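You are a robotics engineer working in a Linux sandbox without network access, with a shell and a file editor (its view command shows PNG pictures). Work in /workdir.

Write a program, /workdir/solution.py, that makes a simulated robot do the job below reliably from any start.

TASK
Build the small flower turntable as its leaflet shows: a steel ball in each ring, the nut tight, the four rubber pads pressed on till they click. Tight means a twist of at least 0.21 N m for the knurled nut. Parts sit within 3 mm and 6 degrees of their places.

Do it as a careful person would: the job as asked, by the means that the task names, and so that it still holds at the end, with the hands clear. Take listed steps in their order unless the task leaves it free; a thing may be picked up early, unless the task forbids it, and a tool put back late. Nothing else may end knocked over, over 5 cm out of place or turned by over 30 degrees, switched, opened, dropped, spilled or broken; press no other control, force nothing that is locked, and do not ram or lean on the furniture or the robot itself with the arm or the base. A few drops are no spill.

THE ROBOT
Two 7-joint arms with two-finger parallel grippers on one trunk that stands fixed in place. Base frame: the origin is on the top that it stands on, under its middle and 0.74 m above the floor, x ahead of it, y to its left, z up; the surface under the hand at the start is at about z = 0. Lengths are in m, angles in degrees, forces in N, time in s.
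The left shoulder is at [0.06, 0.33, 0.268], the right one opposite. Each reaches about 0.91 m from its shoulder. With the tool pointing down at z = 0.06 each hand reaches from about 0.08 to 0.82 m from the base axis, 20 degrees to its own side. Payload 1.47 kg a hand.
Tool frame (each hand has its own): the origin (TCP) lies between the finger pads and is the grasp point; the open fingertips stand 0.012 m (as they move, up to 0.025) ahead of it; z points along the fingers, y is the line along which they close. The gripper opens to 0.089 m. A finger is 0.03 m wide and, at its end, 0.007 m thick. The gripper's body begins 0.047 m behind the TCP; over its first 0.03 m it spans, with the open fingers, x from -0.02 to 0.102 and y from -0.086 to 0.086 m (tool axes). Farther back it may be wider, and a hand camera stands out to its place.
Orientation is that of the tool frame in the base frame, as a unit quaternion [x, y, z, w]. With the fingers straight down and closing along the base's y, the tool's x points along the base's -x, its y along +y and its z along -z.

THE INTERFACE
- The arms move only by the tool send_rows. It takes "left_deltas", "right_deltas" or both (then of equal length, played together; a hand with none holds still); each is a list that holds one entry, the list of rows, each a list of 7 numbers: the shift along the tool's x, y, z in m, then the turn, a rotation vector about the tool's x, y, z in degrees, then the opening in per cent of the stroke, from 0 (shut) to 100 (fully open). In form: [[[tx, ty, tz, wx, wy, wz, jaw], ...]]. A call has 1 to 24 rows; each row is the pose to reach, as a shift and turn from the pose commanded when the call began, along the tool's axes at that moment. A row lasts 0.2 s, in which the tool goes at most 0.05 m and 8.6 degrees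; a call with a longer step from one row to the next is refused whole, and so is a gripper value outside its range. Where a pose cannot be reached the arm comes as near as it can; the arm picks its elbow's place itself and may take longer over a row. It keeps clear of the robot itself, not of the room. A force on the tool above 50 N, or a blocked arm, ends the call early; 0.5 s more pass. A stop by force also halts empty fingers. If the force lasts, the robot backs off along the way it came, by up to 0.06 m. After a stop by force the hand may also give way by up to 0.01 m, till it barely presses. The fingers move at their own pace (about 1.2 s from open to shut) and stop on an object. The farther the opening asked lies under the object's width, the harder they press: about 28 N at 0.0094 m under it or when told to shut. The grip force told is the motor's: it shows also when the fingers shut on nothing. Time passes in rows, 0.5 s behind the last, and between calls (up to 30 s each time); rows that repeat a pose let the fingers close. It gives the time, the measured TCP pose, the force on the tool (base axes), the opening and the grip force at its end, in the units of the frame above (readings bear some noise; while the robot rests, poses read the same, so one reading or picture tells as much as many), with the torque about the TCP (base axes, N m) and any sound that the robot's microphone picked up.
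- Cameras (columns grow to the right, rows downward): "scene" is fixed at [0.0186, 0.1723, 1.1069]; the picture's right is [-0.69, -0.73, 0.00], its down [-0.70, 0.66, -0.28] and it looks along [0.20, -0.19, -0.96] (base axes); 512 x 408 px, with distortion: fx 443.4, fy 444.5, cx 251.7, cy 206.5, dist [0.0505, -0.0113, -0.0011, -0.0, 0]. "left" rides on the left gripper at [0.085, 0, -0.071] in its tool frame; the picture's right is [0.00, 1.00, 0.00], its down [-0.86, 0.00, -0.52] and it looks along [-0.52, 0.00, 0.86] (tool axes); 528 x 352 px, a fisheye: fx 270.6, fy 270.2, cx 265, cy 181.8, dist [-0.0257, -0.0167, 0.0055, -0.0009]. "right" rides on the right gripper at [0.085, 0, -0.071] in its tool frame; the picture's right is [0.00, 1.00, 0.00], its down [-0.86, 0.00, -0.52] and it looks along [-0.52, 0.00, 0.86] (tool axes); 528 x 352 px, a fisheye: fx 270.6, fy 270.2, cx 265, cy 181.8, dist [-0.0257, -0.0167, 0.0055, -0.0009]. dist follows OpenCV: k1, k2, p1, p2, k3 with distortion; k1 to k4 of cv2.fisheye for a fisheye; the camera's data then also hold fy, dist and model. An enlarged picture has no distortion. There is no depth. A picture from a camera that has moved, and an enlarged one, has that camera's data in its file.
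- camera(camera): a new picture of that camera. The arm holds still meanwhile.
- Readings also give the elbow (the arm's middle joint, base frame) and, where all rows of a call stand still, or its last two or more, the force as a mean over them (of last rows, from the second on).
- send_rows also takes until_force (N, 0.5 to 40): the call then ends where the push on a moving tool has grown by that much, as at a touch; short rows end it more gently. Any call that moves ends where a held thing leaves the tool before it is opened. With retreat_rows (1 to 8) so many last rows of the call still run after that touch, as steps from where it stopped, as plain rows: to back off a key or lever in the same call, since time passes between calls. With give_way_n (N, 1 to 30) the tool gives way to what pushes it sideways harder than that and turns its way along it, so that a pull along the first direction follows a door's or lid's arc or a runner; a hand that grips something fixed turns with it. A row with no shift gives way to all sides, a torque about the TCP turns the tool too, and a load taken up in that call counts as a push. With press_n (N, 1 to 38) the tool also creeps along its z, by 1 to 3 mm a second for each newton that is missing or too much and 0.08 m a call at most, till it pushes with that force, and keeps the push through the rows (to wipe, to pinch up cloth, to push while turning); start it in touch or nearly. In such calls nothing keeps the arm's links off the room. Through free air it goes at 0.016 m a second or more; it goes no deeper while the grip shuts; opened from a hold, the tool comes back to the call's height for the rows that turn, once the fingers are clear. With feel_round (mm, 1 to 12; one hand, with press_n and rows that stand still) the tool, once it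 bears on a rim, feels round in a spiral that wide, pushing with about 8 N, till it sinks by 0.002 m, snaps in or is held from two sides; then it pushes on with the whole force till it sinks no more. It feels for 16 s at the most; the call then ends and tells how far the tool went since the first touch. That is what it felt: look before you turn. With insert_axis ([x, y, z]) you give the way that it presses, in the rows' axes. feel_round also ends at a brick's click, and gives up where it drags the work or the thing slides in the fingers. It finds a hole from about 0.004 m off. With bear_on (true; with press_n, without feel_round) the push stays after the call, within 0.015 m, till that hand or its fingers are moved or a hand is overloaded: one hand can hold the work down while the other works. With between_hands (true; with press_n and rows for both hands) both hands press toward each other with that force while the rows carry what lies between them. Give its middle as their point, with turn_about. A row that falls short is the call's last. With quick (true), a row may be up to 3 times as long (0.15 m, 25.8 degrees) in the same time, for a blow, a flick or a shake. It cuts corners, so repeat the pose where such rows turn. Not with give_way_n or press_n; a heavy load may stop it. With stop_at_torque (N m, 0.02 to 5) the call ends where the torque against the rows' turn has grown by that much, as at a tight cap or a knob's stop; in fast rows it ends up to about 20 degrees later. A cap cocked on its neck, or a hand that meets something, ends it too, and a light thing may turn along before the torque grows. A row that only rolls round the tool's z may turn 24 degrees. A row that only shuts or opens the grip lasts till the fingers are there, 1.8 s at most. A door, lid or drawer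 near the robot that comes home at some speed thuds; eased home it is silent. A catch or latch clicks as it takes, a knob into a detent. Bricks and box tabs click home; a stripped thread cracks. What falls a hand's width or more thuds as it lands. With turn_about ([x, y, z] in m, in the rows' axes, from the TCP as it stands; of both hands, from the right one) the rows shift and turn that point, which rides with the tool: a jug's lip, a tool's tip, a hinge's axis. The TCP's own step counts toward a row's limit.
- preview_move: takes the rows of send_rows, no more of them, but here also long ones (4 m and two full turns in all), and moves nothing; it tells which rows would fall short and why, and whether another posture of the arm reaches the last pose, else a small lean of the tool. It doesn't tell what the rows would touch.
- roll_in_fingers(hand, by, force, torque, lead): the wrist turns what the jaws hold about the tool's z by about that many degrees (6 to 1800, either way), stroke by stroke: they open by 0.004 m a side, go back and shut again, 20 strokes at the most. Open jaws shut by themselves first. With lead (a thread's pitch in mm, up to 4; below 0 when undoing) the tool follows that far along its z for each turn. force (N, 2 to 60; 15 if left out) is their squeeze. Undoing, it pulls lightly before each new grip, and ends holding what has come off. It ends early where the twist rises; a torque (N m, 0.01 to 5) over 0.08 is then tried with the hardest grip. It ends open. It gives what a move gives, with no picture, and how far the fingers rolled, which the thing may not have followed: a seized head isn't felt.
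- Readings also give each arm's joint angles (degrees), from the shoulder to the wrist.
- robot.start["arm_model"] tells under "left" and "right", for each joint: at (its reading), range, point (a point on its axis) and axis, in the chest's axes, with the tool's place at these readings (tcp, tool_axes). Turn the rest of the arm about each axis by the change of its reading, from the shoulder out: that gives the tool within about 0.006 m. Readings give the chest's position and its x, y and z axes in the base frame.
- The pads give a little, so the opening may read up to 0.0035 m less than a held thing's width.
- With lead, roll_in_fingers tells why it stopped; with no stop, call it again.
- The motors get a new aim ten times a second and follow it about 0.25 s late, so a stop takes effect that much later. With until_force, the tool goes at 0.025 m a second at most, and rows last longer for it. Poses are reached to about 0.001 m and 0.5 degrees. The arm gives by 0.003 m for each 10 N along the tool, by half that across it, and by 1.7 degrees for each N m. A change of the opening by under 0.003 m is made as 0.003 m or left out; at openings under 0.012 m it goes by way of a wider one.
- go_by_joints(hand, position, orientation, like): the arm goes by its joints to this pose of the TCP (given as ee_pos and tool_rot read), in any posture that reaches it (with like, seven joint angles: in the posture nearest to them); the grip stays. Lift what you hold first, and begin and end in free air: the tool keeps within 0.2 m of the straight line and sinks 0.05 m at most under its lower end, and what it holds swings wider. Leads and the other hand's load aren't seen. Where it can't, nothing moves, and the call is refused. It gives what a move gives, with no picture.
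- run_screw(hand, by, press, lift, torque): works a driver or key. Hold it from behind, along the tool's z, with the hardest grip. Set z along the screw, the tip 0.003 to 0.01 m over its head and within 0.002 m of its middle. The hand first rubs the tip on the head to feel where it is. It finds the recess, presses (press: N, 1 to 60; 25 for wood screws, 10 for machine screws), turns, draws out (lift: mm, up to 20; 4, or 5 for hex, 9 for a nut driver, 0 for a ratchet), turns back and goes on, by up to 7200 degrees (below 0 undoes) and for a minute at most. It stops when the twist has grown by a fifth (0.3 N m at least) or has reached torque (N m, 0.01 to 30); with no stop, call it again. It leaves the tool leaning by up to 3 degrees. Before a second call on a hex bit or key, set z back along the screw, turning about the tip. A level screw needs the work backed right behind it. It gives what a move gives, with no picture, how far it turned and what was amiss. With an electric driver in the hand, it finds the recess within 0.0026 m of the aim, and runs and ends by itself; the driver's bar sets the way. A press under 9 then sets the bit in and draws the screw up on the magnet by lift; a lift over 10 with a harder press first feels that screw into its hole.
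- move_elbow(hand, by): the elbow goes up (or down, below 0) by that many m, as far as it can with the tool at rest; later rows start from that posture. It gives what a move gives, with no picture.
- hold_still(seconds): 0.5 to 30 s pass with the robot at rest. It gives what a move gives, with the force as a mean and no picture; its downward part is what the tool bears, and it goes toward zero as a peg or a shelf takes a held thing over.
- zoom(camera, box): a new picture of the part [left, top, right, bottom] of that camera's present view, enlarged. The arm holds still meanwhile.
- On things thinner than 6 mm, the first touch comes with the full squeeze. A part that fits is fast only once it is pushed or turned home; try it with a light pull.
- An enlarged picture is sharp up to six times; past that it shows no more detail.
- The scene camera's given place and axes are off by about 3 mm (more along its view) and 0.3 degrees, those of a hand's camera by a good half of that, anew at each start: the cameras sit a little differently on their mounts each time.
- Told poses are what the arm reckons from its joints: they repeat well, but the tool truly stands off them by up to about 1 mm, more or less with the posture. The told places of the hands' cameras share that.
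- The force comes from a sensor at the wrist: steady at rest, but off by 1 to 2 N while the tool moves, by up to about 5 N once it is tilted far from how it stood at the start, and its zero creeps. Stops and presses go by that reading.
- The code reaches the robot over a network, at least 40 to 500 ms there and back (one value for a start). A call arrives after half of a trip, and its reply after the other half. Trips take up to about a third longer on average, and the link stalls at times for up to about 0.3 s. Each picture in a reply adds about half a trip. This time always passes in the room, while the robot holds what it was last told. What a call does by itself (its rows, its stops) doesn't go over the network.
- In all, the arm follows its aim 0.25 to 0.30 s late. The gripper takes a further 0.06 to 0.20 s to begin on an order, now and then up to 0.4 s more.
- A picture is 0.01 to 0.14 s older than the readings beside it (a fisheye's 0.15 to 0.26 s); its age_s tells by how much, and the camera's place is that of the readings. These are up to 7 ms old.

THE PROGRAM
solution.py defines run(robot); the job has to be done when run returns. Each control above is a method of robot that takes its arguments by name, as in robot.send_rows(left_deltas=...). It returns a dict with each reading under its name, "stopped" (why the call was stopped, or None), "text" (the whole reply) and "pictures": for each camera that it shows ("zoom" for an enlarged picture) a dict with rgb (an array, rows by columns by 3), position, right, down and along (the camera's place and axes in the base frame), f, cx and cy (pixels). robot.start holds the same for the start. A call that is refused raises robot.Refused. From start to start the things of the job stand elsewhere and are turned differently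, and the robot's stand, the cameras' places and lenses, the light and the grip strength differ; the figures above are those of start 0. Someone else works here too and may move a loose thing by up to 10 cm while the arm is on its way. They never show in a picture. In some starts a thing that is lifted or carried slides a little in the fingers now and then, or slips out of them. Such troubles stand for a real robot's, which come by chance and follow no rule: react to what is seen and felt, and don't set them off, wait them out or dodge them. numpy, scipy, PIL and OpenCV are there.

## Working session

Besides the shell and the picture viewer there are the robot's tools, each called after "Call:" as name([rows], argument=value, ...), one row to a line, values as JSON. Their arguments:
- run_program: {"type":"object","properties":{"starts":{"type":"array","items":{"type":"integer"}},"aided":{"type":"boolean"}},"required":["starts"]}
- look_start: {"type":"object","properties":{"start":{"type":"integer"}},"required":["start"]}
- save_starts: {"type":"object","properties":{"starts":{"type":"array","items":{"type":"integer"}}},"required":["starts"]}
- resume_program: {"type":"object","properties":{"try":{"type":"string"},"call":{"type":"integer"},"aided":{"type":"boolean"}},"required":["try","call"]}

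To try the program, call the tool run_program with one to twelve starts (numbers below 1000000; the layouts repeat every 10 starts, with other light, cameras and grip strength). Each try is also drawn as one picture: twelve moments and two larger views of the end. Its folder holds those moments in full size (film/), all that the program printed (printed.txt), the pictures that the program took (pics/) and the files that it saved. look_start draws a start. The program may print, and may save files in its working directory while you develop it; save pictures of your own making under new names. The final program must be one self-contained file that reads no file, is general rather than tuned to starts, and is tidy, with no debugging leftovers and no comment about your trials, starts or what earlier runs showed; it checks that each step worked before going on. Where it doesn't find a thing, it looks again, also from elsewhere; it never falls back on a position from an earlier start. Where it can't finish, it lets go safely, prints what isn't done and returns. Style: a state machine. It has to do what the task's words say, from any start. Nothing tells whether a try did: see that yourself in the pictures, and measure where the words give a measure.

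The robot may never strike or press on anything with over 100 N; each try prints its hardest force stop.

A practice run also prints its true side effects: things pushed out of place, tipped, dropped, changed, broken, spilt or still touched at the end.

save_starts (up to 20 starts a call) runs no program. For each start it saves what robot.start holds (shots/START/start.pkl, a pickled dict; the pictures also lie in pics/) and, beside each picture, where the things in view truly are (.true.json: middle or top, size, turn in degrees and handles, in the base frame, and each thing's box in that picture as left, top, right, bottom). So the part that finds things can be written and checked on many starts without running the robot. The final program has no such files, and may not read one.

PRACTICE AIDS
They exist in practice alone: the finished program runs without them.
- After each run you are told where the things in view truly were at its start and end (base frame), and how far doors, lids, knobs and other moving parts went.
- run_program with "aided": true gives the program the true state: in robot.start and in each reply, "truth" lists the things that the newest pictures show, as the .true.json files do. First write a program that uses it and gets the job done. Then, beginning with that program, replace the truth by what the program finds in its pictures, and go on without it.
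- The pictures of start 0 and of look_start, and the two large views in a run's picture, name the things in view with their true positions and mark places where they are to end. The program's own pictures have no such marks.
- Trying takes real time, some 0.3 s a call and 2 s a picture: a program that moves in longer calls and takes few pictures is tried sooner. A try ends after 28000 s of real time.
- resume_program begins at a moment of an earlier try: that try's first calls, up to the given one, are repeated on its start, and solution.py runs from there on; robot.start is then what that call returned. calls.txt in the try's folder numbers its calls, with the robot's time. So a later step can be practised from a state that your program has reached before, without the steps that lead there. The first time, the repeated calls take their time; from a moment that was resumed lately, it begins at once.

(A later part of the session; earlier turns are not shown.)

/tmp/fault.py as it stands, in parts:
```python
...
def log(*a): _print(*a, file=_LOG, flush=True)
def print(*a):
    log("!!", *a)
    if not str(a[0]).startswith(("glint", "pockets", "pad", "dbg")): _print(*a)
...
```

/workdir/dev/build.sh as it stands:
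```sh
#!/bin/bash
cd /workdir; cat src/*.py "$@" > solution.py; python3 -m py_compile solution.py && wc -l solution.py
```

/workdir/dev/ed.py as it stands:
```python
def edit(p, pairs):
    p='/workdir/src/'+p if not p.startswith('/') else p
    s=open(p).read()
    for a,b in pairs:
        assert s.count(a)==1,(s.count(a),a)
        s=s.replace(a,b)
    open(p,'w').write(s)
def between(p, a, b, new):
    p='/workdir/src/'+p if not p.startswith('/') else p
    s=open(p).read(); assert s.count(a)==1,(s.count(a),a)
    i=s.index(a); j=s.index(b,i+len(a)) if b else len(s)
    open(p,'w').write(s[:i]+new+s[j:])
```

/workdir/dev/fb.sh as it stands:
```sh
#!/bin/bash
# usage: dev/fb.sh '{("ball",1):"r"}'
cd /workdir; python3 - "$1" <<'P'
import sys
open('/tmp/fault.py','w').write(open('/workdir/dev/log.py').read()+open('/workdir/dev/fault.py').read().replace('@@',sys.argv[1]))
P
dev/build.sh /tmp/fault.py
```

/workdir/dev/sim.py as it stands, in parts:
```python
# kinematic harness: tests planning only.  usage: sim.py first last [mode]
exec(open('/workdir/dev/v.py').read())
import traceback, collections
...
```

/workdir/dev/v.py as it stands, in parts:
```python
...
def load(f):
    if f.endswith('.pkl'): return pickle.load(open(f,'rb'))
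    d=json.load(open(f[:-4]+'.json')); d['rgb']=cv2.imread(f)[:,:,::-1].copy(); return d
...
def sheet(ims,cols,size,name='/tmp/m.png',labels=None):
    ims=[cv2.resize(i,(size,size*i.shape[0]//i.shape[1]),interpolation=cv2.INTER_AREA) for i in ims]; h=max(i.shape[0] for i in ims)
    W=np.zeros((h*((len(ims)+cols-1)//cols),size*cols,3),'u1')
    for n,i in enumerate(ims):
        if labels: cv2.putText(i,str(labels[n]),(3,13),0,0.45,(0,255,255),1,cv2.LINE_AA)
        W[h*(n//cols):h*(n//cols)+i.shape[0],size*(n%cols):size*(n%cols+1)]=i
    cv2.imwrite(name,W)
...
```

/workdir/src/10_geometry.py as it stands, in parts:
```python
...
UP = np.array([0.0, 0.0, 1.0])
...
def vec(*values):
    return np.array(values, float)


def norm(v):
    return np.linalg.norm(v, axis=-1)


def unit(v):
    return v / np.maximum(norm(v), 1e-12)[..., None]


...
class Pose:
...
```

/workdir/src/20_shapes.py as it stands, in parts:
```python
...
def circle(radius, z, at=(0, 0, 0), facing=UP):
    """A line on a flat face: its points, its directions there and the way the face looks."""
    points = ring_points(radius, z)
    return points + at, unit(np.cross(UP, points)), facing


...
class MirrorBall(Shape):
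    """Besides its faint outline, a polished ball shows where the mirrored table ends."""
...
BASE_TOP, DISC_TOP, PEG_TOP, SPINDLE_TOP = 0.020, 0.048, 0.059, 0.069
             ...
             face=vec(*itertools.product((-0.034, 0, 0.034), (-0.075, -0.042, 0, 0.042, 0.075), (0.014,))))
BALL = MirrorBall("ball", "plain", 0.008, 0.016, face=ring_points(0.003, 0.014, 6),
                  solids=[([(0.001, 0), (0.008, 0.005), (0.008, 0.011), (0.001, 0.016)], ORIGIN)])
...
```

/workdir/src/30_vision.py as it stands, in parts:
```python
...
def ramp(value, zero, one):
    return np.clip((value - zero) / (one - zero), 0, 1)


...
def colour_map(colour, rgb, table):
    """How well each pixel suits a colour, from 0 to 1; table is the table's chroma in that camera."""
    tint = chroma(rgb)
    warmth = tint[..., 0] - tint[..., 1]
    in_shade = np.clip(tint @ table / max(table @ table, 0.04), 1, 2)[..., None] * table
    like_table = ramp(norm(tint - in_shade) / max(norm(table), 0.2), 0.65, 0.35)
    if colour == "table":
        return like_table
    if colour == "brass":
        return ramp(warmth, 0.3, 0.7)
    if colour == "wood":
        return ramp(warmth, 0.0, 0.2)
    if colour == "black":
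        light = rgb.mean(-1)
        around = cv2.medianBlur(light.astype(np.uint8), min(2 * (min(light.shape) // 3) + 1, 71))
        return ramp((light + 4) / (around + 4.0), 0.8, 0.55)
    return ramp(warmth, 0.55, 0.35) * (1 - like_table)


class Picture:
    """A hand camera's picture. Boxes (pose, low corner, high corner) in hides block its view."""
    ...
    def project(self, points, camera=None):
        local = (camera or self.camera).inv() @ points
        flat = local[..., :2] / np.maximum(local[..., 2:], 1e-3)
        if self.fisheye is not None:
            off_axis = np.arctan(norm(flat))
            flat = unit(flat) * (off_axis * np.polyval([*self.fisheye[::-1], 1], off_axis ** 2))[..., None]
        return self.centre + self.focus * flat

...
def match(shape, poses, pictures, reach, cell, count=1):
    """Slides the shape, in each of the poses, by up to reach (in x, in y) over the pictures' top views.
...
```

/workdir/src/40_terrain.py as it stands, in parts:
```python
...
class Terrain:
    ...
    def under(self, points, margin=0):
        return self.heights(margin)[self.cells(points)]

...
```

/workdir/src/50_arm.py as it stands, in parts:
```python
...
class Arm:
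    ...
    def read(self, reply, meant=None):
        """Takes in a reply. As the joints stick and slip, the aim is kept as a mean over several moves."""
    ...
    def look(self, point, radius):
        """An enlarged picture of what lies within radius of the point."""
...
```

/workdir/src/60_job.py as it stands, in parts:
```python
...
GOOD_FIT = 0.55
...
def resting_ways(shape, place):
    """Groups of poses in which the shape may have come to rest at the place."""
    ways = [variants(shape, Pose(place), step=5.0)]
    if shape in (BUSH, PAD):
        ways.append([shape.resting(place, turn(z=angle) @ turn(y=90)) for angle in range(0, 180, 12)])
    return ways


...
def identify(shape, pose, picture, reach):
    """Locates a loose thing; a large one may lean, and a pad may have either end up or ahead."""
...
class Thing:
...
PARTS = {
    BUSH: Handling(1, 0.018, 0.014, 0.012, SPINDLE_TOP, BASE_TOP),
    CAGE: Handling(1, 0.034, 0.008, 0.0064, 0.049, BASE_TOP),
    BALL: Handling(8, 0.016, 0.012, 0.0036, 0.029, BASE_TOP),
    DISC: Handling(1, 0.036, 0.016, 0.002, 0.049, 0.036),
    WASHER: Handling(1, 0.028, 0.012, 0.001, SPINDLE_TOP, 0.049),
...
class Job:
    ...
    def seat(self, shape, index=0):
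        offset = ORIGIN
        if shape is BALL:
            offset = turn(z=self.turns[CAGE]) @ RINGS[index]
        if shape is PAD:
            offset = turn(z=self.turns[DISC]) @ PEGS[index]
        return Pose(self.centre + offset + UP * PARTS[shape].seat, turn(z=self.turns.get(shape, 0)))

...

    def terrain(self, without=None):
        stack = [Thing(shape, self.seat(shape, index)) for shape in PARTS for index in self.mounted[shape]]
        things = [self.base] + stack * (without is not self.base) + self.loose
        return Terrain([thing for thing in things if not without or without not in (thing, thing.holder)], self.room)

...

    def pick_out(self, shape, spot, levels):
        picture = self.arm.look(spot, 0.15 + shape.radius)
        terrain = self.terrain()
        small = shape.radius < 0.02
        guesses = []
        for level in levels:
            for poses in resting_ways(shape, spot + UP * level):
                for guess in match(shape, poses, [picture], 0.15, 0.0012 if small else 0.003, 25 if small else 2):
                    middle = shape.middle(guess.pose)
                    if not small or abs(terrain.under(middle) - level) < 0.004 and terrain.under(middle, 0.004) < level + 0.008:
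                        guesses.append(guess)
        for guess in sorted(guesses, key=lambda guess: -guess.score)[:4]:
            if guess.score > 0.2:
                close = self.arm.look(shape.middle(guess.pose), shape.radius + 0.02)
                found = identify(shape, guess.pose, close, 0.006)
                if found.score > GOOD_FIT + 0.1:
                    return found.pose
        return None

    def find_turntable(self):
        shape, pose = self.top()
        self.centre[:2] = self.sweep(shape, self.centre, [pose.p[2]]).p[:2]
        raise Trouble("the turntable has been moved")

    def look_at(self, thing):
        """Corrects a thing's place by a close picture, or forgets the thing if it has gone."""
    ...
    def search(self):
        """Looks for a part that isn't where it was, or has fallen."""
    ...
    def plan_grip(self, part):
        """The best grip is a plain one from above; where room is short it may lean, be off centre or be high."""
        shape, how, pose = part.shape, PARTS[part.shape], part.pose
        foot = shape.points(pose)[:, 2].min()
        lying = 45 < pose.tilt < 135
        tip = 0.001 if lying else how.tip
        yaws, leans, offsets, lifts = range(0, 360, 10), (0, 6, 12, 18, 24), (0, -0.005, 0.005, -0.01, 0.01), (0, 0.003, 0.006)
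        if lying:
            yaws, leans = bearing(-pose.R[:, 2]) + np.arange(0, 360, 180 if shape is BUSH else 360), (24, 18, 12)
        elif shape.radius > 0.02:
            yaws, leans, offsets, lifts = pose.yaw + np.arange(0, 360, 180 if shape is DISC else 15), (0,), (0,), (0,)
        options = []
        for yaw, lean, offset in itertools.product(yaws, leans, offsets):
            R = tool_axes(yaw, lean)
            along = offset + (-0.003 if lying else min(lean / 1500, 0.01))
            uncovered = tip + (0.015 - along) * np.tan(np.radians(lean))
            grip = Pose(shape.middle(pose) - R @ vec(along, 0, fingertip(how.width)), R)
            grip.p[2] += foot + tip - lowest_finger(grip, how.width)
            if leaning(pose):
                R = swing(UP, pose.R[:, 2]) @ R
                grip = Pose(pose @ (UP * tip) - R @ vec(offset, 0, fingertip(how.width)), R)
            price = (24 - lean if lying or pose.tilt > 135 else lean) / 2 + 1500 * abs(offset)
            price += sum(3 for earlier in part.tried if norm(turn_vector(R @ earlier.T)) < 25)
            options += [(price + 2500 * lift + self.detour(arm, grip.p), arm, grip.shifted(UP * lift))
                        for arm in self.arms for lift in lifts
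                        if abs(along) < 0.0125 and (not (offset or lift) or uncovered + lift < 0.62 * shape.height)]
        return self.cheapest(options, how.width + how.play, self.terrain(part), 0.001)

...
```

View /tmp/m.png

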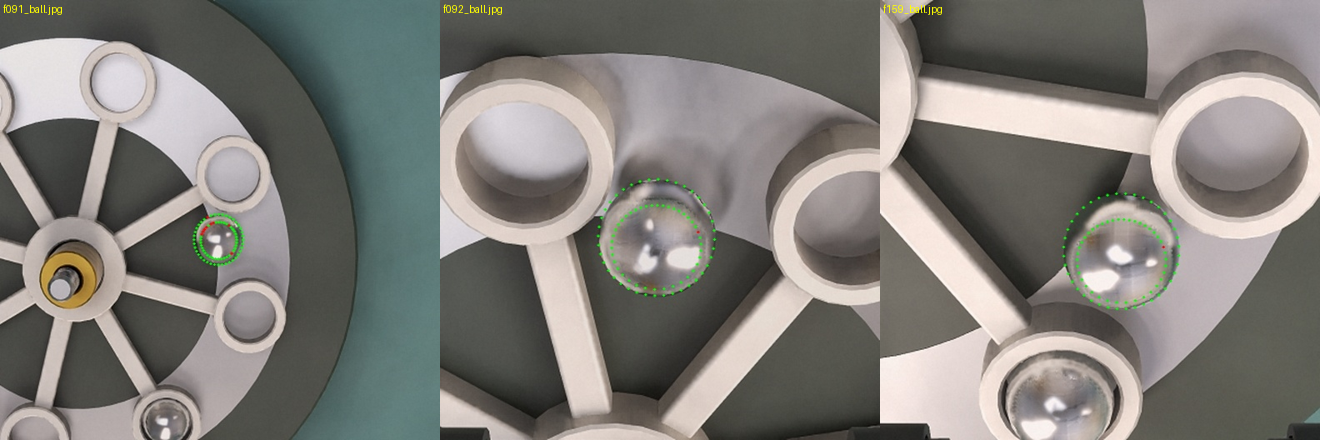

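```bash
cd /workdir; python3 - <<'E'
exec(open('/workdir/dev/ed.py').read())
edit('20_shapes.py',[('MirrorBall("ball", "plain", 0.008','MirrorBall("ball", "sparkling", 0.008')])
edit('30_vision.py',[('''    if colour == "black":
''','''    if colour == "sparkling":
        light = cv2.GaussianBlur(np.log(rgb.mean(-1) + 8), (0, 0), 1.0)
        (xx, xy), (_, yy) = (np.gradient(slope) for slope in np.gradient(light))
        spots = (-(xx + yy) / 2 - np.hypot((xx - yy) / 2, xy)).clip(0)
        return ramp(np.sqrt(cv2.GaussianBlur(spots ** 2, (0, 0), 4.0)), 0.005, 0.015)
    if colour == "black":
''')])
edit('60_job.py',[('''    def terrain(self, without=None):
        stack = [Thing(shape, self.seat(shape, index)) for shape in PARTS for index in self.mounted[shape]]
        things = [self.base] + stack * (without is not self.base) + self.loose
''','''    def stack(self):
        return [Thing(shape, self.seat(shape, index)) for shape in PARTS for index in self.mounted[shape]]

    def terrain(self, without=None):
        things = [self.base] + self.stack() * (without is not self.base) + self.loose
'''),
("uncovered + lift < 0.62 * shape.height)]","uncovered + lift < highest)]"),
('''        tip = 0.001 if lying else how.tip
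''','''        tip = 0.001 if lying else how.tip
        highest = shape.height * (0.45 if shape is BALL else 0.62)
''')])
between('60_job.py','    def pick_out(self','    def find_turntable','''    def pick_out(self, shape, spot, levels):
        """The pose of one more thing of this shape that rests near the spot on one of the levels, if there is one."""
        picture = self.arm.look(spot, 0.15 + shape.radius)
        terrain = self.terrain()
        small = shape.radius < 0.02
        cell = 0.0007 if shape is BALL else 0.0012 if small else 0.003
        guesses = [(guess, level) for level in levels for poses in resting_ways(shape, spot + UP * level)
                   for guess in match(shape, poses, [picture], 0.15, cell, 25 if small else 2) if guess.score > 0.15]
        taken = [thing.shape.middle(thing.pose) for thing in self.loose + self.stack() if thing.shape.radius < 0.02]
        looks = 0
        for guess, level in sorted(guesses, key=lambda guess: -guess[0].score):
            middle = shape.middle(guess.pose)
            sight = unit(middle - picture.camera.p)
            if small and (abs(terrain.under(middle) - level) > 0.004 or terrain.under(middle, 0.004) > level + 0.008
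                          or any(norm(np.cross(sight, other - middle)) < 0.01 for other in taken)):
                continue
            found = identify(shape, guess.pose, self.arm.look(middle, shape.radius + 0.02), 0.006)
            if found.score > GOOD_FIT + 0.1:
                return found.pose
            looks += 1
            if looks == 5:
                break
        return None

''')
E
cat > /tmp/t8.py <<'E'
exec(open('/workdir/dev/v.py').read())
ims=[]
for f in sys.argv[1:]:
    p=Picture(load(f),table=vec(-0.3,0.05)); c=p.camera.p; d=p.camera.R@np.r_[(p.size/2-p.centre)/p.focus,1]; spot=c-d*c[2]/d[2]
    t=time.time(); G=match(BALL,[Pose(spot+UP*0.012)],[p],0.15,0.0007,10); print(time.time()-t)
    im=(255*(p.rgb[:,:,::-1]/255)**(1/1.3)).astype('u1').copy()
    for g in G:
        u,v=p.project(BALL.middle(g.pose)).astype(int); cv2.circle(im,(u,v),14,(0,0,255),1); cv2.putText(im,f'{g.score*100:.0f}',(u+14,v),0,0.55,(0,0,0),1,cv2.LINE_AA)
    ims.append(im)
sheet(ims,3,440)
E
python3 /tmp/t8.py runs/029_start26/pics/{151,242,359}_zoom.png runs/029_start22/pics/{141,225,326}_zoom.png runs/029_start29/pics/{143,160,181}_zoom.png | tail -1
```

```text
0.1248011589050293
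```

View /tmp/m.png

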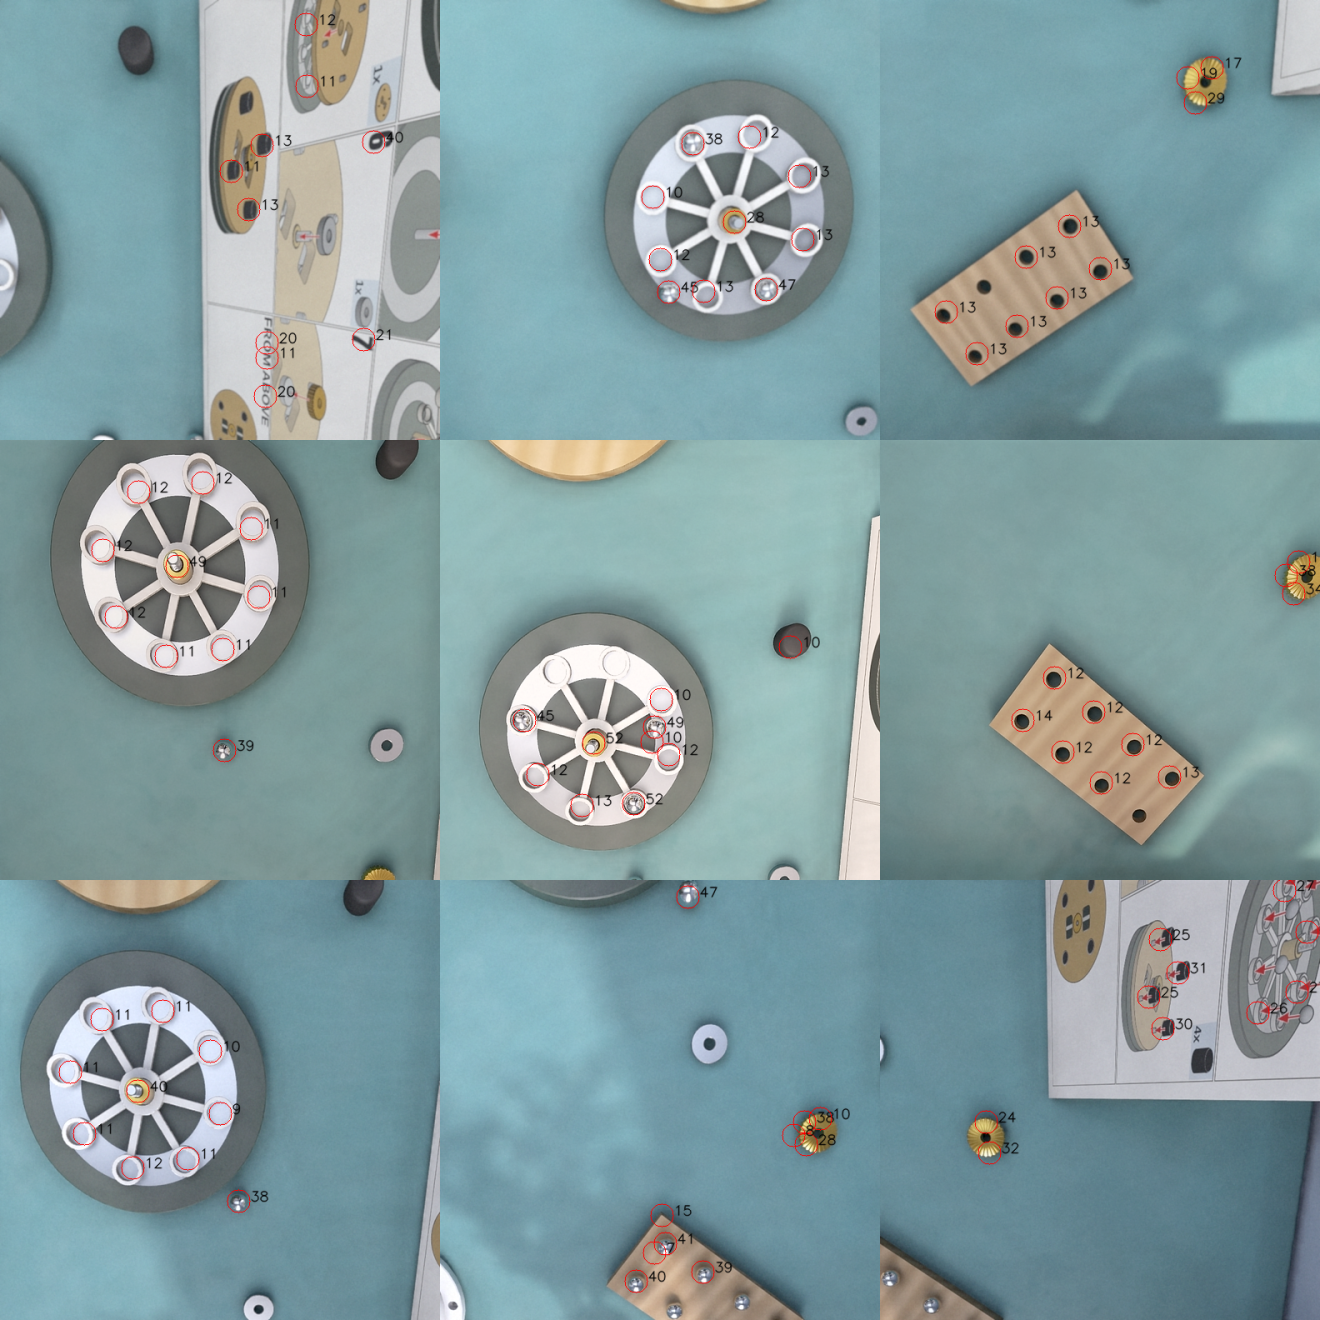

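```bash
cd /workdir; python3 - <<'E'
exec(open('/workdir/dev/ed.py').read())
between('60_job.py','    def pick_out(self','    def find_turntable','''    def pick_out(self, shape, spot, levels):
        """The pose of one more thing of this shape that rests near the spot on one of the levels, if there is one."""
        picture = self.arm.look(spot, 0.15 + shape.radius)
        terrain = self.terrain()
        small = shape.radius < 0.02
        known = [thing.shape.middle(thing.pose) for thing in self.loose + self.stack() if thing.shape.radius < 0.02]
        known = vec(self.centre + UP * SPINDLE_TOP, *known)

        def may_rest(middle, level):
            apart = norm(np.cross(unit(middle - picture.camera.p), known - middle)).min() > 0.01
            return apart and abs(terrain.under(middle) - level) < 0.005 and terrain.under(middle, 0.004) < level + 0.012

        cell = 0.0007 if shape is BALL else 0.0012 if small else 0.003
        guesses = [guess for level in levels for poses in resting_ways(shape, spot + UP * level)
                   for guess in match(shape, poses, [picture], 0.15, cell, 25 if small else 2)
                   if guess.score > 0.2 and (not small or may_rest(shape.middle(guess.pose), level))]
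        for guess in heapq.nlargest(5, guesses, key=lambda guess: guess.score):
            found = identify(shape, guess.pose, self.arm.look(shape.middle(guess.pose), shape.radius + 0.02), 0.006)
            if found.score > GOOD_FIT + 0.1:
                return found.pose
        return None

''')
E
dev/fb.sh '{("ball",1):0.8,("ball",4):0.92,("washer",1):0.6,("pad",1):0.5,("pad",4):0.9}'
```

```text
1728 solution.py
```

Call:
run_program(starts=[26,29])

```text
start 26: the program ran to its end; ended at 1203 s after 545 calls; force stops 0; side effects: none; picture: runs/030_start26/film.png
truly, at the start (base frame, m): green spindle base middle [0.289, -0.042, 0.035], turned -91.0 degrees; brass bush middle [0.431, -0.156, 0.015], turned -82.0 degrees; ball cage middle [0.289, -0.255, 0.005], turned -87.0 degrees; steel ball middle [0.259, -0.452, 0.019], turned -56.0 degrees; steel ball middle [0.294, -0.429, 0.019], turned -56.0 degrees; steel ball middle [0.329, -0.406, 0.019], turned -56.0 degrees; steel ball middle [0.364, -0.383, 0.019], turned -56.0 degrees; steel ball middle [0.282, -0.487, 0.019], turned -56.0 degrees; steel ball middle [0.317, -0.464, 0.019], turned -56.0 degrees; steel ball middle [0.352, -0.441, 0.019], turned -56.0 degrees; steel ball middle [0.387, -0.418, 0.019], turned -56.0 degrees; plywood disc middle [0.275, 0.192, 0.012], turned -73.0 degrees; thick washer middle [0.417, -0.215, 0.004], turned -75.0 degrees; knurled nut middle [0.462, -0.284, 0.006], turned -75.0 degrees; rubber pad middle [0.459, 0.096, 0.013], turned -51.0 degrees; rubber pad middle [0.521, 0.179, 0.013], turned -65.0 degrees
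truly, at the end (base frame, m): green spindle base middle [0.289, -0.042, 0.035], turned -90.0 degrees; ball cage middle [0.29, -0.042, 0.025], turned -60.0 degrees; plywood disc middle [0.289, -0.042, 0.047], turned -105.0 degrees; thick washer middle [0.289, -0.043, 0.053], turned 164.0 degrees; knurled nut middle [0.289, -0.042, 0.063], turned -53.0 degrees; rubber pad middle [0.322, -0.099, 0.061], turned -66.0 degrees; rubber pad middle [0.255, 0.015, 0.061], turned -130.0 degrees; rubber pad middle [0.346, -0.009, 0.061], turned -151.0 degrees; rubber pad middle [0.232, -0.075, 0.061], turned -166.0 degrees; potted bay middle [0.344, -0.647, 0.253], turned 0.0 degrees
PICK: the fingers didn't get down beside the cage.
The cage isn't where it was; looking for it.
FAULT ball share 0.80 at [248.55 -60.17  48.11] t=273.5
MOUNT: the ball slipped out of the fingers.
FAULT ball share 0.92 at [341.62 -12.69  43.03] t=380.6
MOUNT: the ball slipped out of the fingers.
FAULT washer share 0.60 at [305.42 -64.57  85.06] t=687.7
MOUNT: the washer slipped out of the fingers.
FAULT pad share 0.50 at [380.21  74.64  36.21] t=952.2
MOUNT: the pad slipped out of the fingers.
FAULT pad share 0.90 at [321.88 -98.99  90.49] t=1089.3
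MOUNT: the pad slipped out of the fingers.
The turntable is built.

start 29: the program ran to its end; ended at 1069 s after 561 calls; force stops 0; side effects: none; picture: runs/030_start29/film.png
truly, at the start (base frame, m): green spindle base middle [0.247, 0.072, 0.035], turned -91.0 degrees; brass bush middle [0.385, -0.069, 0.015], turned -122.0 degrees; ball cage middle [0.149, -0.12, 0.005], turned -96.0 degrees; steel ball middle [0.306, -0.273, 0.019], turned -127.0 degrees; steel ball middle [0.34, -0.298, 0.019], turned -127.0 degrees; steel ball middle [0.373, -0.323, 0.019], turned -127.0 degrees; steel ball middle [0.407, -0.348, 0.019], turned -127.0 degrees; steel ball middle [0.281, -0.306, 0.019], turned -127.0 degrees; steel ball middle [0.315, -0.332, 0.019], turned -127.0 degrees; steel ball middle [0.348, -0.357, 0.019], turned -127.0 degrees; steel ball middle [0.382, -0.382, 0.019], turned -127.0 degrees; plywood disc middle [0.248, 0.289, 0.012], turned -93.0 degrees; thick washer middle [0.339, -0.114, 0.004], turned -80.0 degrees; knurled nut middle [0.428, -0.181, 0.006], turned -93.0 degrees; rubber pad middle [0.408, 0.205, 0.013], turned -67.0 degrees; rubber pad middle [0.439, 0.28, 0.013], turned -116.0 degrees
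truly, at the end (base frame, m): green spindle base middle [0.247, 0.072, 0.035], turned -91.0 degrees; brass bush middle [0.247, 0.072, 0.034], turned 30.0 degrees; ball cage middle [0.247, 0.073, 0.025], turned -106.0 degrees; plywood disc middle [0.247, 0.074, 0.047], turned 117.0 degrees; thick washer middle [0.247, 0.072, 0.053], turned 180.0 degrees; knurled nut middle [0.247, 0.072, 0.063], turned -71.0 degrees; rubber pad middle [0.31, 0.053, 0.061], turned -87.0 degrees; rubber pad middle [0.184, 0.094, 0.061], turned -162.0 degrees; rubber pad middle [0.227, 0.011, 0.061], turned -166.0 degrees; rubber pad middle [0.267, 0.136, 0.061], turned -146.0 degrees; potted bay middle [0.294, -0.547, 0.253], turned 0.0 degrees; bay pot middle [0.3, -0.558, 0.138], turned 0.0 degrees
FAULT ball share 0.80 at [210.25   5.24  43.48] t=194.2
MOUNT: the ball slipped out of the fingers.
FAULT ball share 0.92 at [195.57  40.8   43.15] t=284.9
MOUNT: the ball slipped out of the fingers.
MOUNT: the disc slipped out of the fingers.
FAULT washer share 0.60 at [264.18  40.22  81.71] t=620.6
MOUNT: the washer slipped out of the fingers.
FAULT pad share 0.50 at [300.4  245.59  30.05] t=871.0
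MOUNT: the pad slipped out of the fingers.
FAULT pad share 0.90 at [310.15  52.16  90.78] t=979.4
MOUNT: the pad slipped out of the fingers.
The turntable is built.
```

```bash
cd /workdir; dev/fb.sh '{("bush",1):"r",("ball",6):"r",("washer",1):"r",("nut",1):"r",("pad",2):"r",("pad",4):"r"}'
```

```text
1728 solution.py
```

Call:
run_program(starts=[20,23,25,31])

```text
start 20: the program ran to its end; ended at 1203 s after 655 calls; force stops 0; side effects: none; picture: runs/031_start20/film.png
truly, at the start (base frame, m): green spindle base middle [0.258, 0.118, 0.035], turned -81.0 degrees; brass bush middle [0.428, 0.004, 0.015], turned -106.0 degrees; ball cage middle [0.259, -0.103, 0.005], turned -79.0 degrees; steel ball middle [0.149, -0.256, 0.019], turned -95.0 degrees; steel ball middle [0.191, -0.26, 0.019], turned -95.0 degrees; steel ball middle [0.233, -0.263, 0.019], turned -95.0 degrees; steel ball middle [0.275, -0.267, 0.019], turned -95.0 degrees; steel ball middle [0.146, -0.298, 0.019], turned -95.0 degrees; steel ball middle [0.188, -0.302, 0.019], turned -95.0 degrees; steel ball middle [0.229, -0.305, 0.019], turned -95.0 degrees; steel ball middle [0.271, -0.309, 0.019], turned -95.0 degrees; plywood disc middle [0.265, 0.382, 0.012], turned -100.0 degrees; thick washer middle [0.422, -0.065, 0.004], turned -100.0 degrees; knurled nut middle [0.429, -0.149, 0.006], turned -58.0 degrees; rubber pad middle [0.402, 0.201, 0.013], turned -77.0 degrees; rubber pad middle [0.446, 0.329, 0.013], turned -95.0 degrees
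truly, at the end (base frame, m): green spindle base middle [0.258, 0.119, 0.035], turned -80.0 degrees; brass bush middle [0.258, 0.119, 0.035], turned -139.0 degrees; ball cage middle [0.258, 0.12, 0.025], turned -60.0 degrees; steel ball middle [0.31, 0.149, 0.028], turned -76.0 degrees; steel ball middle [0.229, 0.172, 0.028], turned -136.0 degrees; steel ball middle [0.243, 0.062, 0.028], turned -44.0 degrees; steel ball middle [0.275, 0.178, 0.028], turned -162.0 degrees; steel ball middle [0.207, 0.09, 0.028], turned -37.0 degrees; steel ball middle [0.288, 0.068, 0.028], turned -10.0 degrees; steel ball middle [0.201, 0.136, 0.028], turned -32.0 degrees; steel ball middle [0.308, -0.058, 0.008], turned -63.0 degrees; plywood disc middle [0.265, 0.382, 0.012], turned -100.0 degrees; thick washer middle [0.422, -0.065, 0.004], turned -100.0 degrees; knurled nut middle [0.429, -0.149, 0.006], turned -58.0 degrees; rubber pad middle [0.402, 0.201, 0.013], turned -77.0 degrees; rubber pad middle [0.446, 0.329, 0.013], turned -95.0 degrees
PICK: the bush slipped out of the fingers.
FAULT bush share 0.92 at [256.22 118.47 101.18] t=180.2
MOUNT: the bush slipped out of the fingers.
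PICK: the cage slipped out of the fingers.
FAULT ball share 0.62 at [311.34 -15.73  38.96] t=489.7
MOUNT: the ball slipped out of the fingers.
SEARCH: the ball is nowhere to be seen.
SEARCH: the ball is nowhere to be seen.
SEARCH: the ball is nowhere to be seen.
SEARCH: the ball is nowhere to be seen.
SEARCH: the ball is nowhere to be seen.
Not done: ball (1 to go), disc (1 to go), washer (1 to go), nut (1 to go), pad (4 to go), tightening the nut, pressing the pads home.

start 23: the program ran to its end; ended at 1324 s after 601 calls; force stops 0; side effects: none; picture: runs/031_start23/film.png
truly, at the start (base frame, m): green spindle base middle [0.244, 0.066, 0.035], turned -98.0 degrees; brass bush middle [0.389, -0.062, 0.015], turned -69.0 degrees; ball cage middle [0.159, -0.139, 0.005], turned -82.0 degrees; steel ball middle [0.209, -0.354, 0.019], turned -61.0 degrees; steel ball middle [0.245, -0.334, 0.019], turned -61.0 degrees; steel ball middle [0.282, -0.313, 0.019], turned -61.0 degrees; steel ball middle [0.319, -0.293, 0.019], turned -61.0 degrees; steel ball middle [0.229, -0.391, 0.019], turned -61.0 degrees; steel ball middle [0.266, -0.371, 0.019], turned -61.0 degrees; steel ball middle [0.302, -0.35, 0.019], turned -61.0 degrees; steel ball middle [0.339, -0.33, 0.019], turned -61.0 degrees; plywood disc middle [0.234, 0.31, 0.012], turned -85.0 degrees; thick washer middle [0.329, -0.2, 0.004], turned -79.0 degrees; knurled nut middle [0.383, -0.193, 0.006], turned -65.0 degrees; rubber pad middle [0.454, 0.203, 0.013], turned -66.0 degrees; rubber pad middle [0.379, 0.225, 0.013], turned -126.0 degrees
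truly, at the end (base frame, m): green spindle base middle [0.244, 0.066, 0.035], turned -99.0 degrees; ball cage middle [0.244, 0.068, 0.025], turned -74.0 degrees; plywood disc middle [0.244, 0.066, 0.047], turned -161.0 degrees; thick washer middle [0.244, 0.067, 0.053], turned -34.0 degrees; knurled nut middle [0.244, 0.066, 0.063], turned -87.0 degrees; rubber pad middle [0.364, 0.08, 0.012], turned -152.0 degrees; rubber pad middle [0.303, 0.037, 0.061], turned -150.0 degrees; rubber pad middle [0.524, 0.254, 0.013], turned -120.0 degrees; rubber pad middle [0.215, 0.007, 0.061], turned -116.0 degrees; potted bay middle [0.294, -0.547, 0.253], turned 0.0 degrees; bay pot middle [0.3, -0.558, 0.138], turned 0.0 degrees
FAULT bush share 0.88 at [243.89  65.83  99.93] t=144.2
MOUNT: the bush slipped out of the fingers.
FAULT ball share 0.21 at [ 299.59 -188.87   34.9 ] t=420.8
MOUNT: the ball slipped out of the fingers.
FAULT washer share 0.04 at [ 320.7  -174.08   29.83] t=638.7
MOUNT: the washer slipped out of the fingers.
FAULT nut share 0.73 at [263.26  32.69  81.8 ] t=712.2
MOUNT: the nut slipped out of the fingers.
FAULT pad share 0.52 at [301.95 151.65  65.96] t=987.6
MOUNT: the pad slipped out of the fingers.
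FAULT pad share 0.64 at [303.03 133.78  74.66] t=1068.9
MOUNT: the pad slipped out of the fingers.
INSPECT: a pad isn't in its place.
APPROACH: there is no room or reach for the hand.
The pad isn't where it was; looking for it.
APPROACH: there is no room or reach for the hand.
APPROACH: there is no room or reach for the hand.
The pad isn't where it was; looking for it.
APPROACH: there is no room or reach for the hand.
APPROACH: there is no room or reach for the hand.
The pad isn't where it was; looking for it.
APPROACH: there is no room or reach for the hand.
Not done: pad (2 to go), pressing the pads home.

start 25: the program ran to its end; ended at 1673 s after 959 calls; force stops 0; side effects: none; picture: runs/031_start25/film.png
truly, at the start (base frame, m): green spindle base middle [0.367, -0.041, 0.035], turned -81.0 degrees; brass bush middle [0.458, -0.18, 0.015], turned -90.0 degrees; ball cage middle [0.237, -0.248, 0.005], turned -84.0 degrees; steel ball middle [0.315, -0.386, 0.019], turned -90.0 degrees; steel ball middle [0.357, -0.386, 0.019], turned -90.0 degrees; steel ball middle [0.399, -0.385, 0.019], turned -90.0 degrees; steel ball middle [0.441, -0.385, 0.019], turned -90.0 degrees; steel ball middle [0.315, -0.428, 0.019], turned -90.0 degrees; steel ball middle [0.357, -0.428, 0.019], turned -90.0 degrees; steel ball middle [0.399, -0.427, 0.019], turned -90.0 degrees; steel ball middle [0.441, -0.427, 0.019], turned -90.0 degrees; plywood disc middle [0.314, 0.212, 0.012], turned -83.0 degrees; thick washer middle [0.381, -0.292, 0.004], turned -98.0 degrees; knurled nut middle [0.501, -0.287, 0.006], turned -99.0 degrees; rubber pad middle [0.459, 0.106, 0.013], turned -95.0 degrees; rubber pad middle [0.457, 0.177, 0.013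], turned -77.0 degrees
truly, at the end (base frame, m): green spindle base middle [0.366, -0.041, 0.035], turned -82.0 degrees; ball cage middle [0.366, -0.041, 0.025], turned -73.0 degrees; plywood disc middle [0.366, -0.04, 0.047], turned -134.0 degrees; thick washer middle [0.366, -0.041, 0.053], turned -82.0 degrees; knurled nut middle [0.366, -0.041, 0.063], turned -75.0 degrees; rubber pad middle [0.364, 0.025, 0.061], turned -134.0 degrees; rubber pad middle [0.459, -0.198, 0.015], turned 41.0 degrees; rubber pad middle [0.432, -0.039, 0.061], turned -147.0 degrees; rubber pad middle [0.3, -0.042, 0.061], turned 160.0 degrees; potted bay middle [0.344, -0.647, 0.253], turned 0.0 degrees
FAULT bush share 0.28 at [403.98 -99.99  47.51] t=130.8
MOUNT: the bush slipped out of the fingers.
FAULT ball share 0.58 at [ 292.63 -119.25   34.13] t=401.7
MOUNT: the ball slipped out of the fingers.
FAULT washer share 0.49 at [ 369.81 -125.42   70.78] t=567.8
MOUNT: the washer slipped out of the fingers.
FAULT nut share 0.37 at [ 428.47 -157.04   59.58] t=618.4
MOUNT: the nut slipped out of the fingers.
FAULT pad share 0.19 at [454.53 173.61  36.54] t=883.9
MOUNT: the pad slipped out of the fingers.
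FAULT pad share 0.74 at [408.44 -53.01  85.79] t=953.8
MOUNT: the pad slipped out of the fingers.
The pad isn't where it was; looking for it.
PICK: the left arm didn't get through: out of reach.
APPROACH: there is no room or reach for the hand.
APPROACH: there is no room or reach for the hand.
APPROACH: there is no room or reach for the hand.
APPROACH: there is no room or reach for the hand.
APPROACH: there is no room or reach for the hand.
APPROACH: there is no room or reach for the hand.
PICK: the right arm didn't get through: out of reach.
MOUNT: the pad doesn't go home.
The pad isn't where it was; looking for it.
The pad isn't where it was; looking for it.
APPROACH: there is no room or reach for the hand.
APPROACH: there is no room or reach for the hand.
APPROACH: there is no room or reach for the hand.
The pad isn't where it was; looking for it.
APPROACH: there is no room or reach for the hand.
APPROACH: there is no room or reach for the hand.
The pad isn't where it was; looking for it.
APPROACH: there is no room or reach for the hand.
Not done: pad (1 to go), pressing the pads home.

start 31: the program ran to its end; ended at 1376 s after 738 calls; force stops 0; side effects: none; picture: runs/031_start31/film.png
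truly, at the start (base frame, m): green spindle base middle [0.243, 0.013, 0.035], turned -86.0 degrees; brass bush middle [0.4, -0.14, 0.015], turned -107.0 degrees; ball cage middle [0.204, -0.203, 0.005], turned -87.0 degrees; steel ball middle [0.243, -0.326, 0.019], turned -118.0 degrees; steel ball middle [0.281, -0.346, 0.019], turned -118.0 degrees; steel ball middle [0.318, -0.365, 0.019], turned -118.0 degrees; steel ball middle [0.355, -0.384, 0.019], turned -118.0 degrees; steel ball middle [0.224, -0.363, 0.019], turned -118.0 degrees; steel ball middle [0.261, -0.383, 0.019], turned -118.0 degrees; steel ball middle [0.298, -0.402, 0.019], turned -118.0 degrees; steel ball middle [0.336, -0.422, 0.019], turned -118.0 degrees; plywood disc middle [0.23, 0.264, 0.012], turned -93.0 degrees; thick washer middle [0.329, -0.164, 0.004], turned -106.0 degrees; knurled nut middle [0.437, -0.228, 0.006], turned -65.0 degrees; rubber pad middle [0.385, 0.173, 0.013], turned -68.0 degrees; rubber pad middle [0.402, 0.236, 0.013], turned -91.0 degrees
truly, at the end (base frame, m): green spindle base middle [0.242, 0.01, 0.035], turned -86.0 degrees; ball cage middle [0.243, 0.011, 0.025], turned -76.0 degrees; plywood disc middle [0.242, 0.011, 0.047], turned -124.0 degrees; thick washer middle [0.242, 0.011, 0.053], turned -83.0 degrees; knurled nut middle [0.242, 0.01, 0.063], turned -115.0 degrees; rubber pad middle [0.385, 0.173, 0.013], turned -68.0 degrees; rubber pad middle [0.402, 0.236, 0.013], turned -91.0 degrees; rubber pad middle [0.311, 0.137, 0.012], turned 20.0 degrees; rubber pad middle [0.307, 0.024, 0.061], turned -161.0 degrees; potted bay middle [0.294, -0.597, 0.253], turned 0.0 degrees
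FAULT bush share 0.66 at [261.72  -6.8   84.68] t=130.7
MOUNT: the bush slipped out of the fingers.
FAULT ball share 0.12 at [ 278.37 -337.74   34.79] t=404.9
MOUNT: the ball slipped out of the fingers.
SEARCH: the ball is nowhere to be seen.
FAULT washer share 0.13 at [ 309.77 -126.06   45.12] t=738.1
MOUNT: the washer slipped out of the fingers.
FAULT nut share 0.01 at [ 418.86 -206.11   29.5 ] t=799.7
MOUNT: the nut slipped out of the fingers.
FAULT pad share 0.46 at [305.45 113.71  60.96] t=1097.4
MOUNT: the pad slipped out of the fingers.
APPROACH: there is no room or reach for the hand.
APPROACH: there is no room or reach for the hand.
The pad isn't where it was; looking for it.
APPROACH: there is no room or reach for the hand.
APPROACH: there is no room or reach for the hand.
The pad isn't where it was; looking for it.
The pad isn't where it was; looking for it.
The pad isn't where it was; looking for it.
SEARCH: the pad is nowhere to be seen.
Not done: pad (3 to go), pressing the pads home.
```

```bash
cd /workdir; f(){ awk "/$2/{c++} c>=1" runs/$1/log.txt | sed 's/ F=.*sw=/ sw=/; s/the commanded pose.*//' | cut -c1-140; }; f 031_start20 "FAULT ball" | grep -v "glint 0.[7-9]" | head -50
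```

```text
!! FAULT ball share 0.62 at [311.34 -15.73  38.96] t=489.7
   491.2 r send_ n=1  p=[311.1 -15.8  66.9] gap=4.8 sw=-40 q4,7=[142, 106] out=0.381  
!! MOUNT: the ball slipped out of the fingers.
== recover ball t=491.2
   492.4 r send_ n=1  p=[311.1 -15.8  66.8] gap=12.8 sw=-40 q4,7=[142, 106] out=0.381  
   494.5 r send_ n=7  p=[310.4 -15.7 140.1] gap=12.8 sw=-39 q4,7=[139, 94] out=0.388  
== calibrate ball t=494.5
== inspect ball t=494.5
   496.9 r send_ n=8  p=[255.8 118.1 162.1] gap=12.8 sw=-34 q4,7=[119, 105] out=0.362  
    fit#103 base score 0.78 at [256.74 118.44   1.41] moved [ 0.48 -0.06 -0.03] yaw 0.0 tilt 0.0
    fit#104 cage score 0.82 at [257.13 119.49  21.33] moved [ 0.39  1.05 -0.11] yaw 29.6 tilt 0.0
    fit#105 ball score 0.72 at [308.89 149.99  21.55] moved [-0.74 -0.15  0.11] yaw 0.0 tilt 0.0
    glint 0.02 at [272.72 176.27  21.44]
    fit#106 ball score 0.54 at [230.75 172.7   21.85] moved [ 0.11 -0.03  0.41] yaw 0.0 tilt 0.0
    fit#107 ball score 0.50 at [230.15 174.86  21.61] moved [ 0.91 -0.67  0.17] yaw 0.0 tilt 0.0
    fit#108 ball score 0.71 at [227.22 172.42  21.34] moved [-0.62  0.38 -0.1 ] yaw 0.0 tilt 0.0
    fit#109 ball score 0.57 at [202.44 137.39  21.4 ] moved [ 0.03  0.87 -0.04] yaw 0.0 tilt 0.0
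    fit#110 ball score 0.53 at [202.12 132.78  21.4 ] moved [-0.28 -0.24 -0.05] yaw 0.0 tilt 0.0
    fit#111 ball score 0.57 at [200.83 133.69  21.69] moved [ 1.22 -0.03  0.25] yaw 0.0 tilt 0.0
    fit#112 ball score 0.67 at [199.39 134.89  21.56] moved [0.48 0.47 0.12] yaw 0.0 tilt 0.0
    fit#113 ball score 0.53 at [204.6   86.11  21.59] moved [0.05 0.07 0.15] yaw 0.0 tilt 0.0
    fit#114 ball score 0.69 at [204.41  89.65  21.71] moved [-0.13  0.11  0.27] yaw 0.0 tilt 0.0
    fit#115 ball score 0.60 at [207.67  87.31  21.73] moved [ 0.32 -0.13  0.29] yaw 0.0 tilt 0.0
    fit#116 ball score 0.62 at [204.54  89.44  21.82] moved [-0.01  0.6   0.38] yaw 0.0 tilt 0.0
    glint 0.07 at [240.76  60.61  21.44]
    fit#117 ball score 0.65 at [287.75  67.48  22.45] moved [ 0.02 -0.17  1.01] yaw 0.0 tilt 0.0
    fit#118 ball score 0.46 at [289.89  65.85  21.61] moved [0.05 0.3  0.17] yaw 0.0 tilt 0.0
    fit#119 ball score 0.72 at [285.23  68.12  21.1 ] moved [ 0.3  -0.23 -0.34] yaw 0.0 tilt 0.0
    glint 0.03 at [314.57 102.46  21.44]
== approach ball t=496.9
== search ball t=496.9
   502.6 r send_ n=17  p=[ 329.8 -221.1  399.9] gap=12.8 sw=-21 q4,7=[119, 84] out=0.407  
   506.4 r go_by n=0  p=[320.  -68.  352.5] gap=12.8 sw=-20 q4,7=[124, -66] out=0.423  
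   508.3 r send_ n=1  p=[320.  -68.1 352.4] gap=88.3 sw=-20 q4,7=[124, -66] out=0.423  
    fit#120 ball score 0.60 at [306.29 -59.27  -0.62] moved [-0.61 -0.07 -0.62] yaw 0.0 tilt 0.0
    fit#121 ball score 0.45 at [310.   -60.23  -0.39] moved [ 0.3  -0.33 -0.39] yaw 0.0 tilt 0.0
    fit#122 ball score 0.50 at [307.25 -56.29  -0.04] moved [-0.35 -0.59 -0.04] yaw 0.0 tilt 0.0
    fit#123 ball score 0.60 at [306.29 -59.26  -0.64] moved [-1.31 -0.06 -0.64] yaw 0.0 tilt 0.0
    fit#124 ball score 0.50 at [ 418.68 -153.08   11.98] moved [ 0.48 -0.08 -0.02] yaw 0.0 tilt 0.0
    glint 0.28 at [ 418.68 -153.08   11.98]
    fit#125 ball score 0.51 at [ 414.02 -146.97   12.1 ] moved [0.02 0.43 0.1 ] yaw 0.0 tilt 0.0
    glint 0.27 at [ 414.02 -146.97   12.1 ]
    fit#126 ball score 0.46 at [ 415.92 -149.72   12.02] moved [-0.18 -0.22  0.02] yaw 0.0 tilt 0.0
    glint 0.27 at [ 415.92 -149.72   12.02]
    fit#127 ball score 0.41 at [ 415.74 -153.31   12.07] moved [-0.36  0.39  0.07] yaw 0.0 tilt 0.0
    glint 0.29 at [ 415.74 -153.31   12.07]
   512.4 r go_by n=0  p=[289.5  52.2 352.7] gap=88.3 sw=-23 q4,7=[114, -46] out=0.408  
   515.8 r go_by n=0  p=[ 289.9 -188.5  352.9] gap=88.3 sw=-21 q4,7=[134, -84] out=0.401  
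    fit#128 ball score 0.53 at [306.66 -59.95  -0.35] moved [-0.34  0.45 -0.35] yaw 0.0 tilt 0.0
    fit#129 ball score 0.50 at [306.36 -62.76  -0.31] moved [ 0.06  0.44 -0.31] yaw 0.0 tilt 0.0
```

```bash
cd /workdir; cat > /tmp/t9.py <<'E'
import re,glob,numpy as np
for r,T in (('031_start20',[(308,-58)]),('029_start29',[(320,-16)]),('029_start26',[(502,-207),(245,-113)]),('031_start31',[]),('031_start23',[]),('031_start25',[]),('030_start26',[]),('030_start29',[])):
    L=open(f'/workdir/runs/{r}/log.txt').read().splitlines(); st=''; A=[];B=[]
    for a,b in zip(L,L[1:]):
        if a.startswith('=='): st=a.split()[1]
        m=re.search(r'ball score (\S+) at \[(.*?)\]',a); g=re.search(r'glint (\S+) at \[(.*?)\]',b)
        if m and g and st in('search','approach') and m[2].split()==g[2].split():
            p=np.array(m[2].split(),float)
            (A if any(np.hypot(*(p[:2]-t))<8 for t in T) else B).append((st[0],float(m[1]),float(g[1]),*p.round().astype(int).tolist()))
    print(r,'TRUE',[a[:3] for a in A][:14]); print('   other',sorted([b for b in B if b[2]>0.28],key=lambda b:-b[2]-b[1])[:7])
E
python3 /tmp/t9.py | tr -d "'"
```

```text
031_start20 TRUE [(s, 0.6, 0.8), (s, 0.53, 0.83), (s, 0.59, 0.79), (s, 0.6, 0.78), (s, 0.62, 0.78), (s, 0.61, 0.79), (s, 0.53, 0.86), (s, 0.61, 0.87), (s, 0.61, 0.78), (s, 0.62, 0.78)]
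   other [(s, 0.33, 0.9, 25, -12, 20), (s, 0.33, 0.89, 27, -12, 20), (s, 0.53, 0.63, 415, -158, 12), (s, 0.46, 0.7, 419, -158, 12), (s, 0.26, 0.88, 28, -10, 20), (s, 0.54, 0.58, 415, -153, 12), (s, 0.46, 0.63, 417, -160, 12)]
029_start29 TRUE []
   other [(s, 0.54, 1.48, 606, 280, 0), (s, 0.46, 1.48, 599, 279, 0), (s, 0.31, 1.48, 602, 280, 0), (a, 0.74, 0.89, 459, 161, -1), (s, 0.62, 0.95, 370, -323, 29), (s, 0.59, 0.95, 370, -322, 29), (s, 0.69, 0.83, 458, 162, -1)]
029_start26 TRUE [(s, 0.42, 0.6), (s, 0.61, 0.6), (s, 0.62, 0.53), (s, 0.39, 0.59), (s, 0.61, 0.6), (s, 0.62, 0.56), (s, 0.62, 0.58), (s, 0.51, 0.62), (s, 0.55, 0.6), (s, 0.45, 0.6), (s, 0.55, 0.6)]
   other [(a, 0.7, 0.75, 388, -410, 28), (s, 0.34, 1.07, 530, -182, 29), (a, 0.7, 0.62, 360, -374, 30), (s, 0.75, 0.55, 383, -412, 29), (s, 0.68, 0.52, 361, -379, 29), (s, 0.4, 0.71, 124, 330, 20), (s, 0.39, 0.69, 124, 332, 20)]
031_start31 TRUE []
   other [(a, 0.9, 1.1, 281, -347, 11), (s, 0.69, 1.11, 281, -347, 12), (s, 0.6, 1.07, 283, -349, 12), (s, 0.54, 1.09, 281, -347, 12), (s, 0.51, 1.1, 282, -346, 12), (s, 0.53, 1.08, 281, -347, 12), (s, 0.5, 1.1, 281, -347, 12)]
031_start23 TRUE []
   other [(a, 0.85, 0.85, 294, -223, 0), (s, 0.8, 0.81, 294, -222, 0)]
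031_start25 TRUE []
   other [(a, 0.9, 0.68, 292, -155, 0), (s, 0.68, 0.57, 293, -155, -1), (s, 0.62, 0.58, 292, -154, 0)]
030_start26 TRUE []
   other [(a, 0.85, 0.87, 275, -121, 20), (a, 0.84, 0.69, 343, -32, 20), (s, 0.7, 0.53, 275, -122, 20), (s, 0.69, 0.52, 343, -33, 20), (s, 0.64, 0.53, 275, -121, 20)]
030_start29 TRUE []
   other [(a, 0.79, 0.99, 222, -35, 0), (a, 0.81, 0.88, 197, 23, 20), (s, 0.74, 0.82, 198, 22, 20), (s, 0.71, 0.79, 222, -34, 0), (s, 0.62, 0.84, 222, -34, 0)]
```

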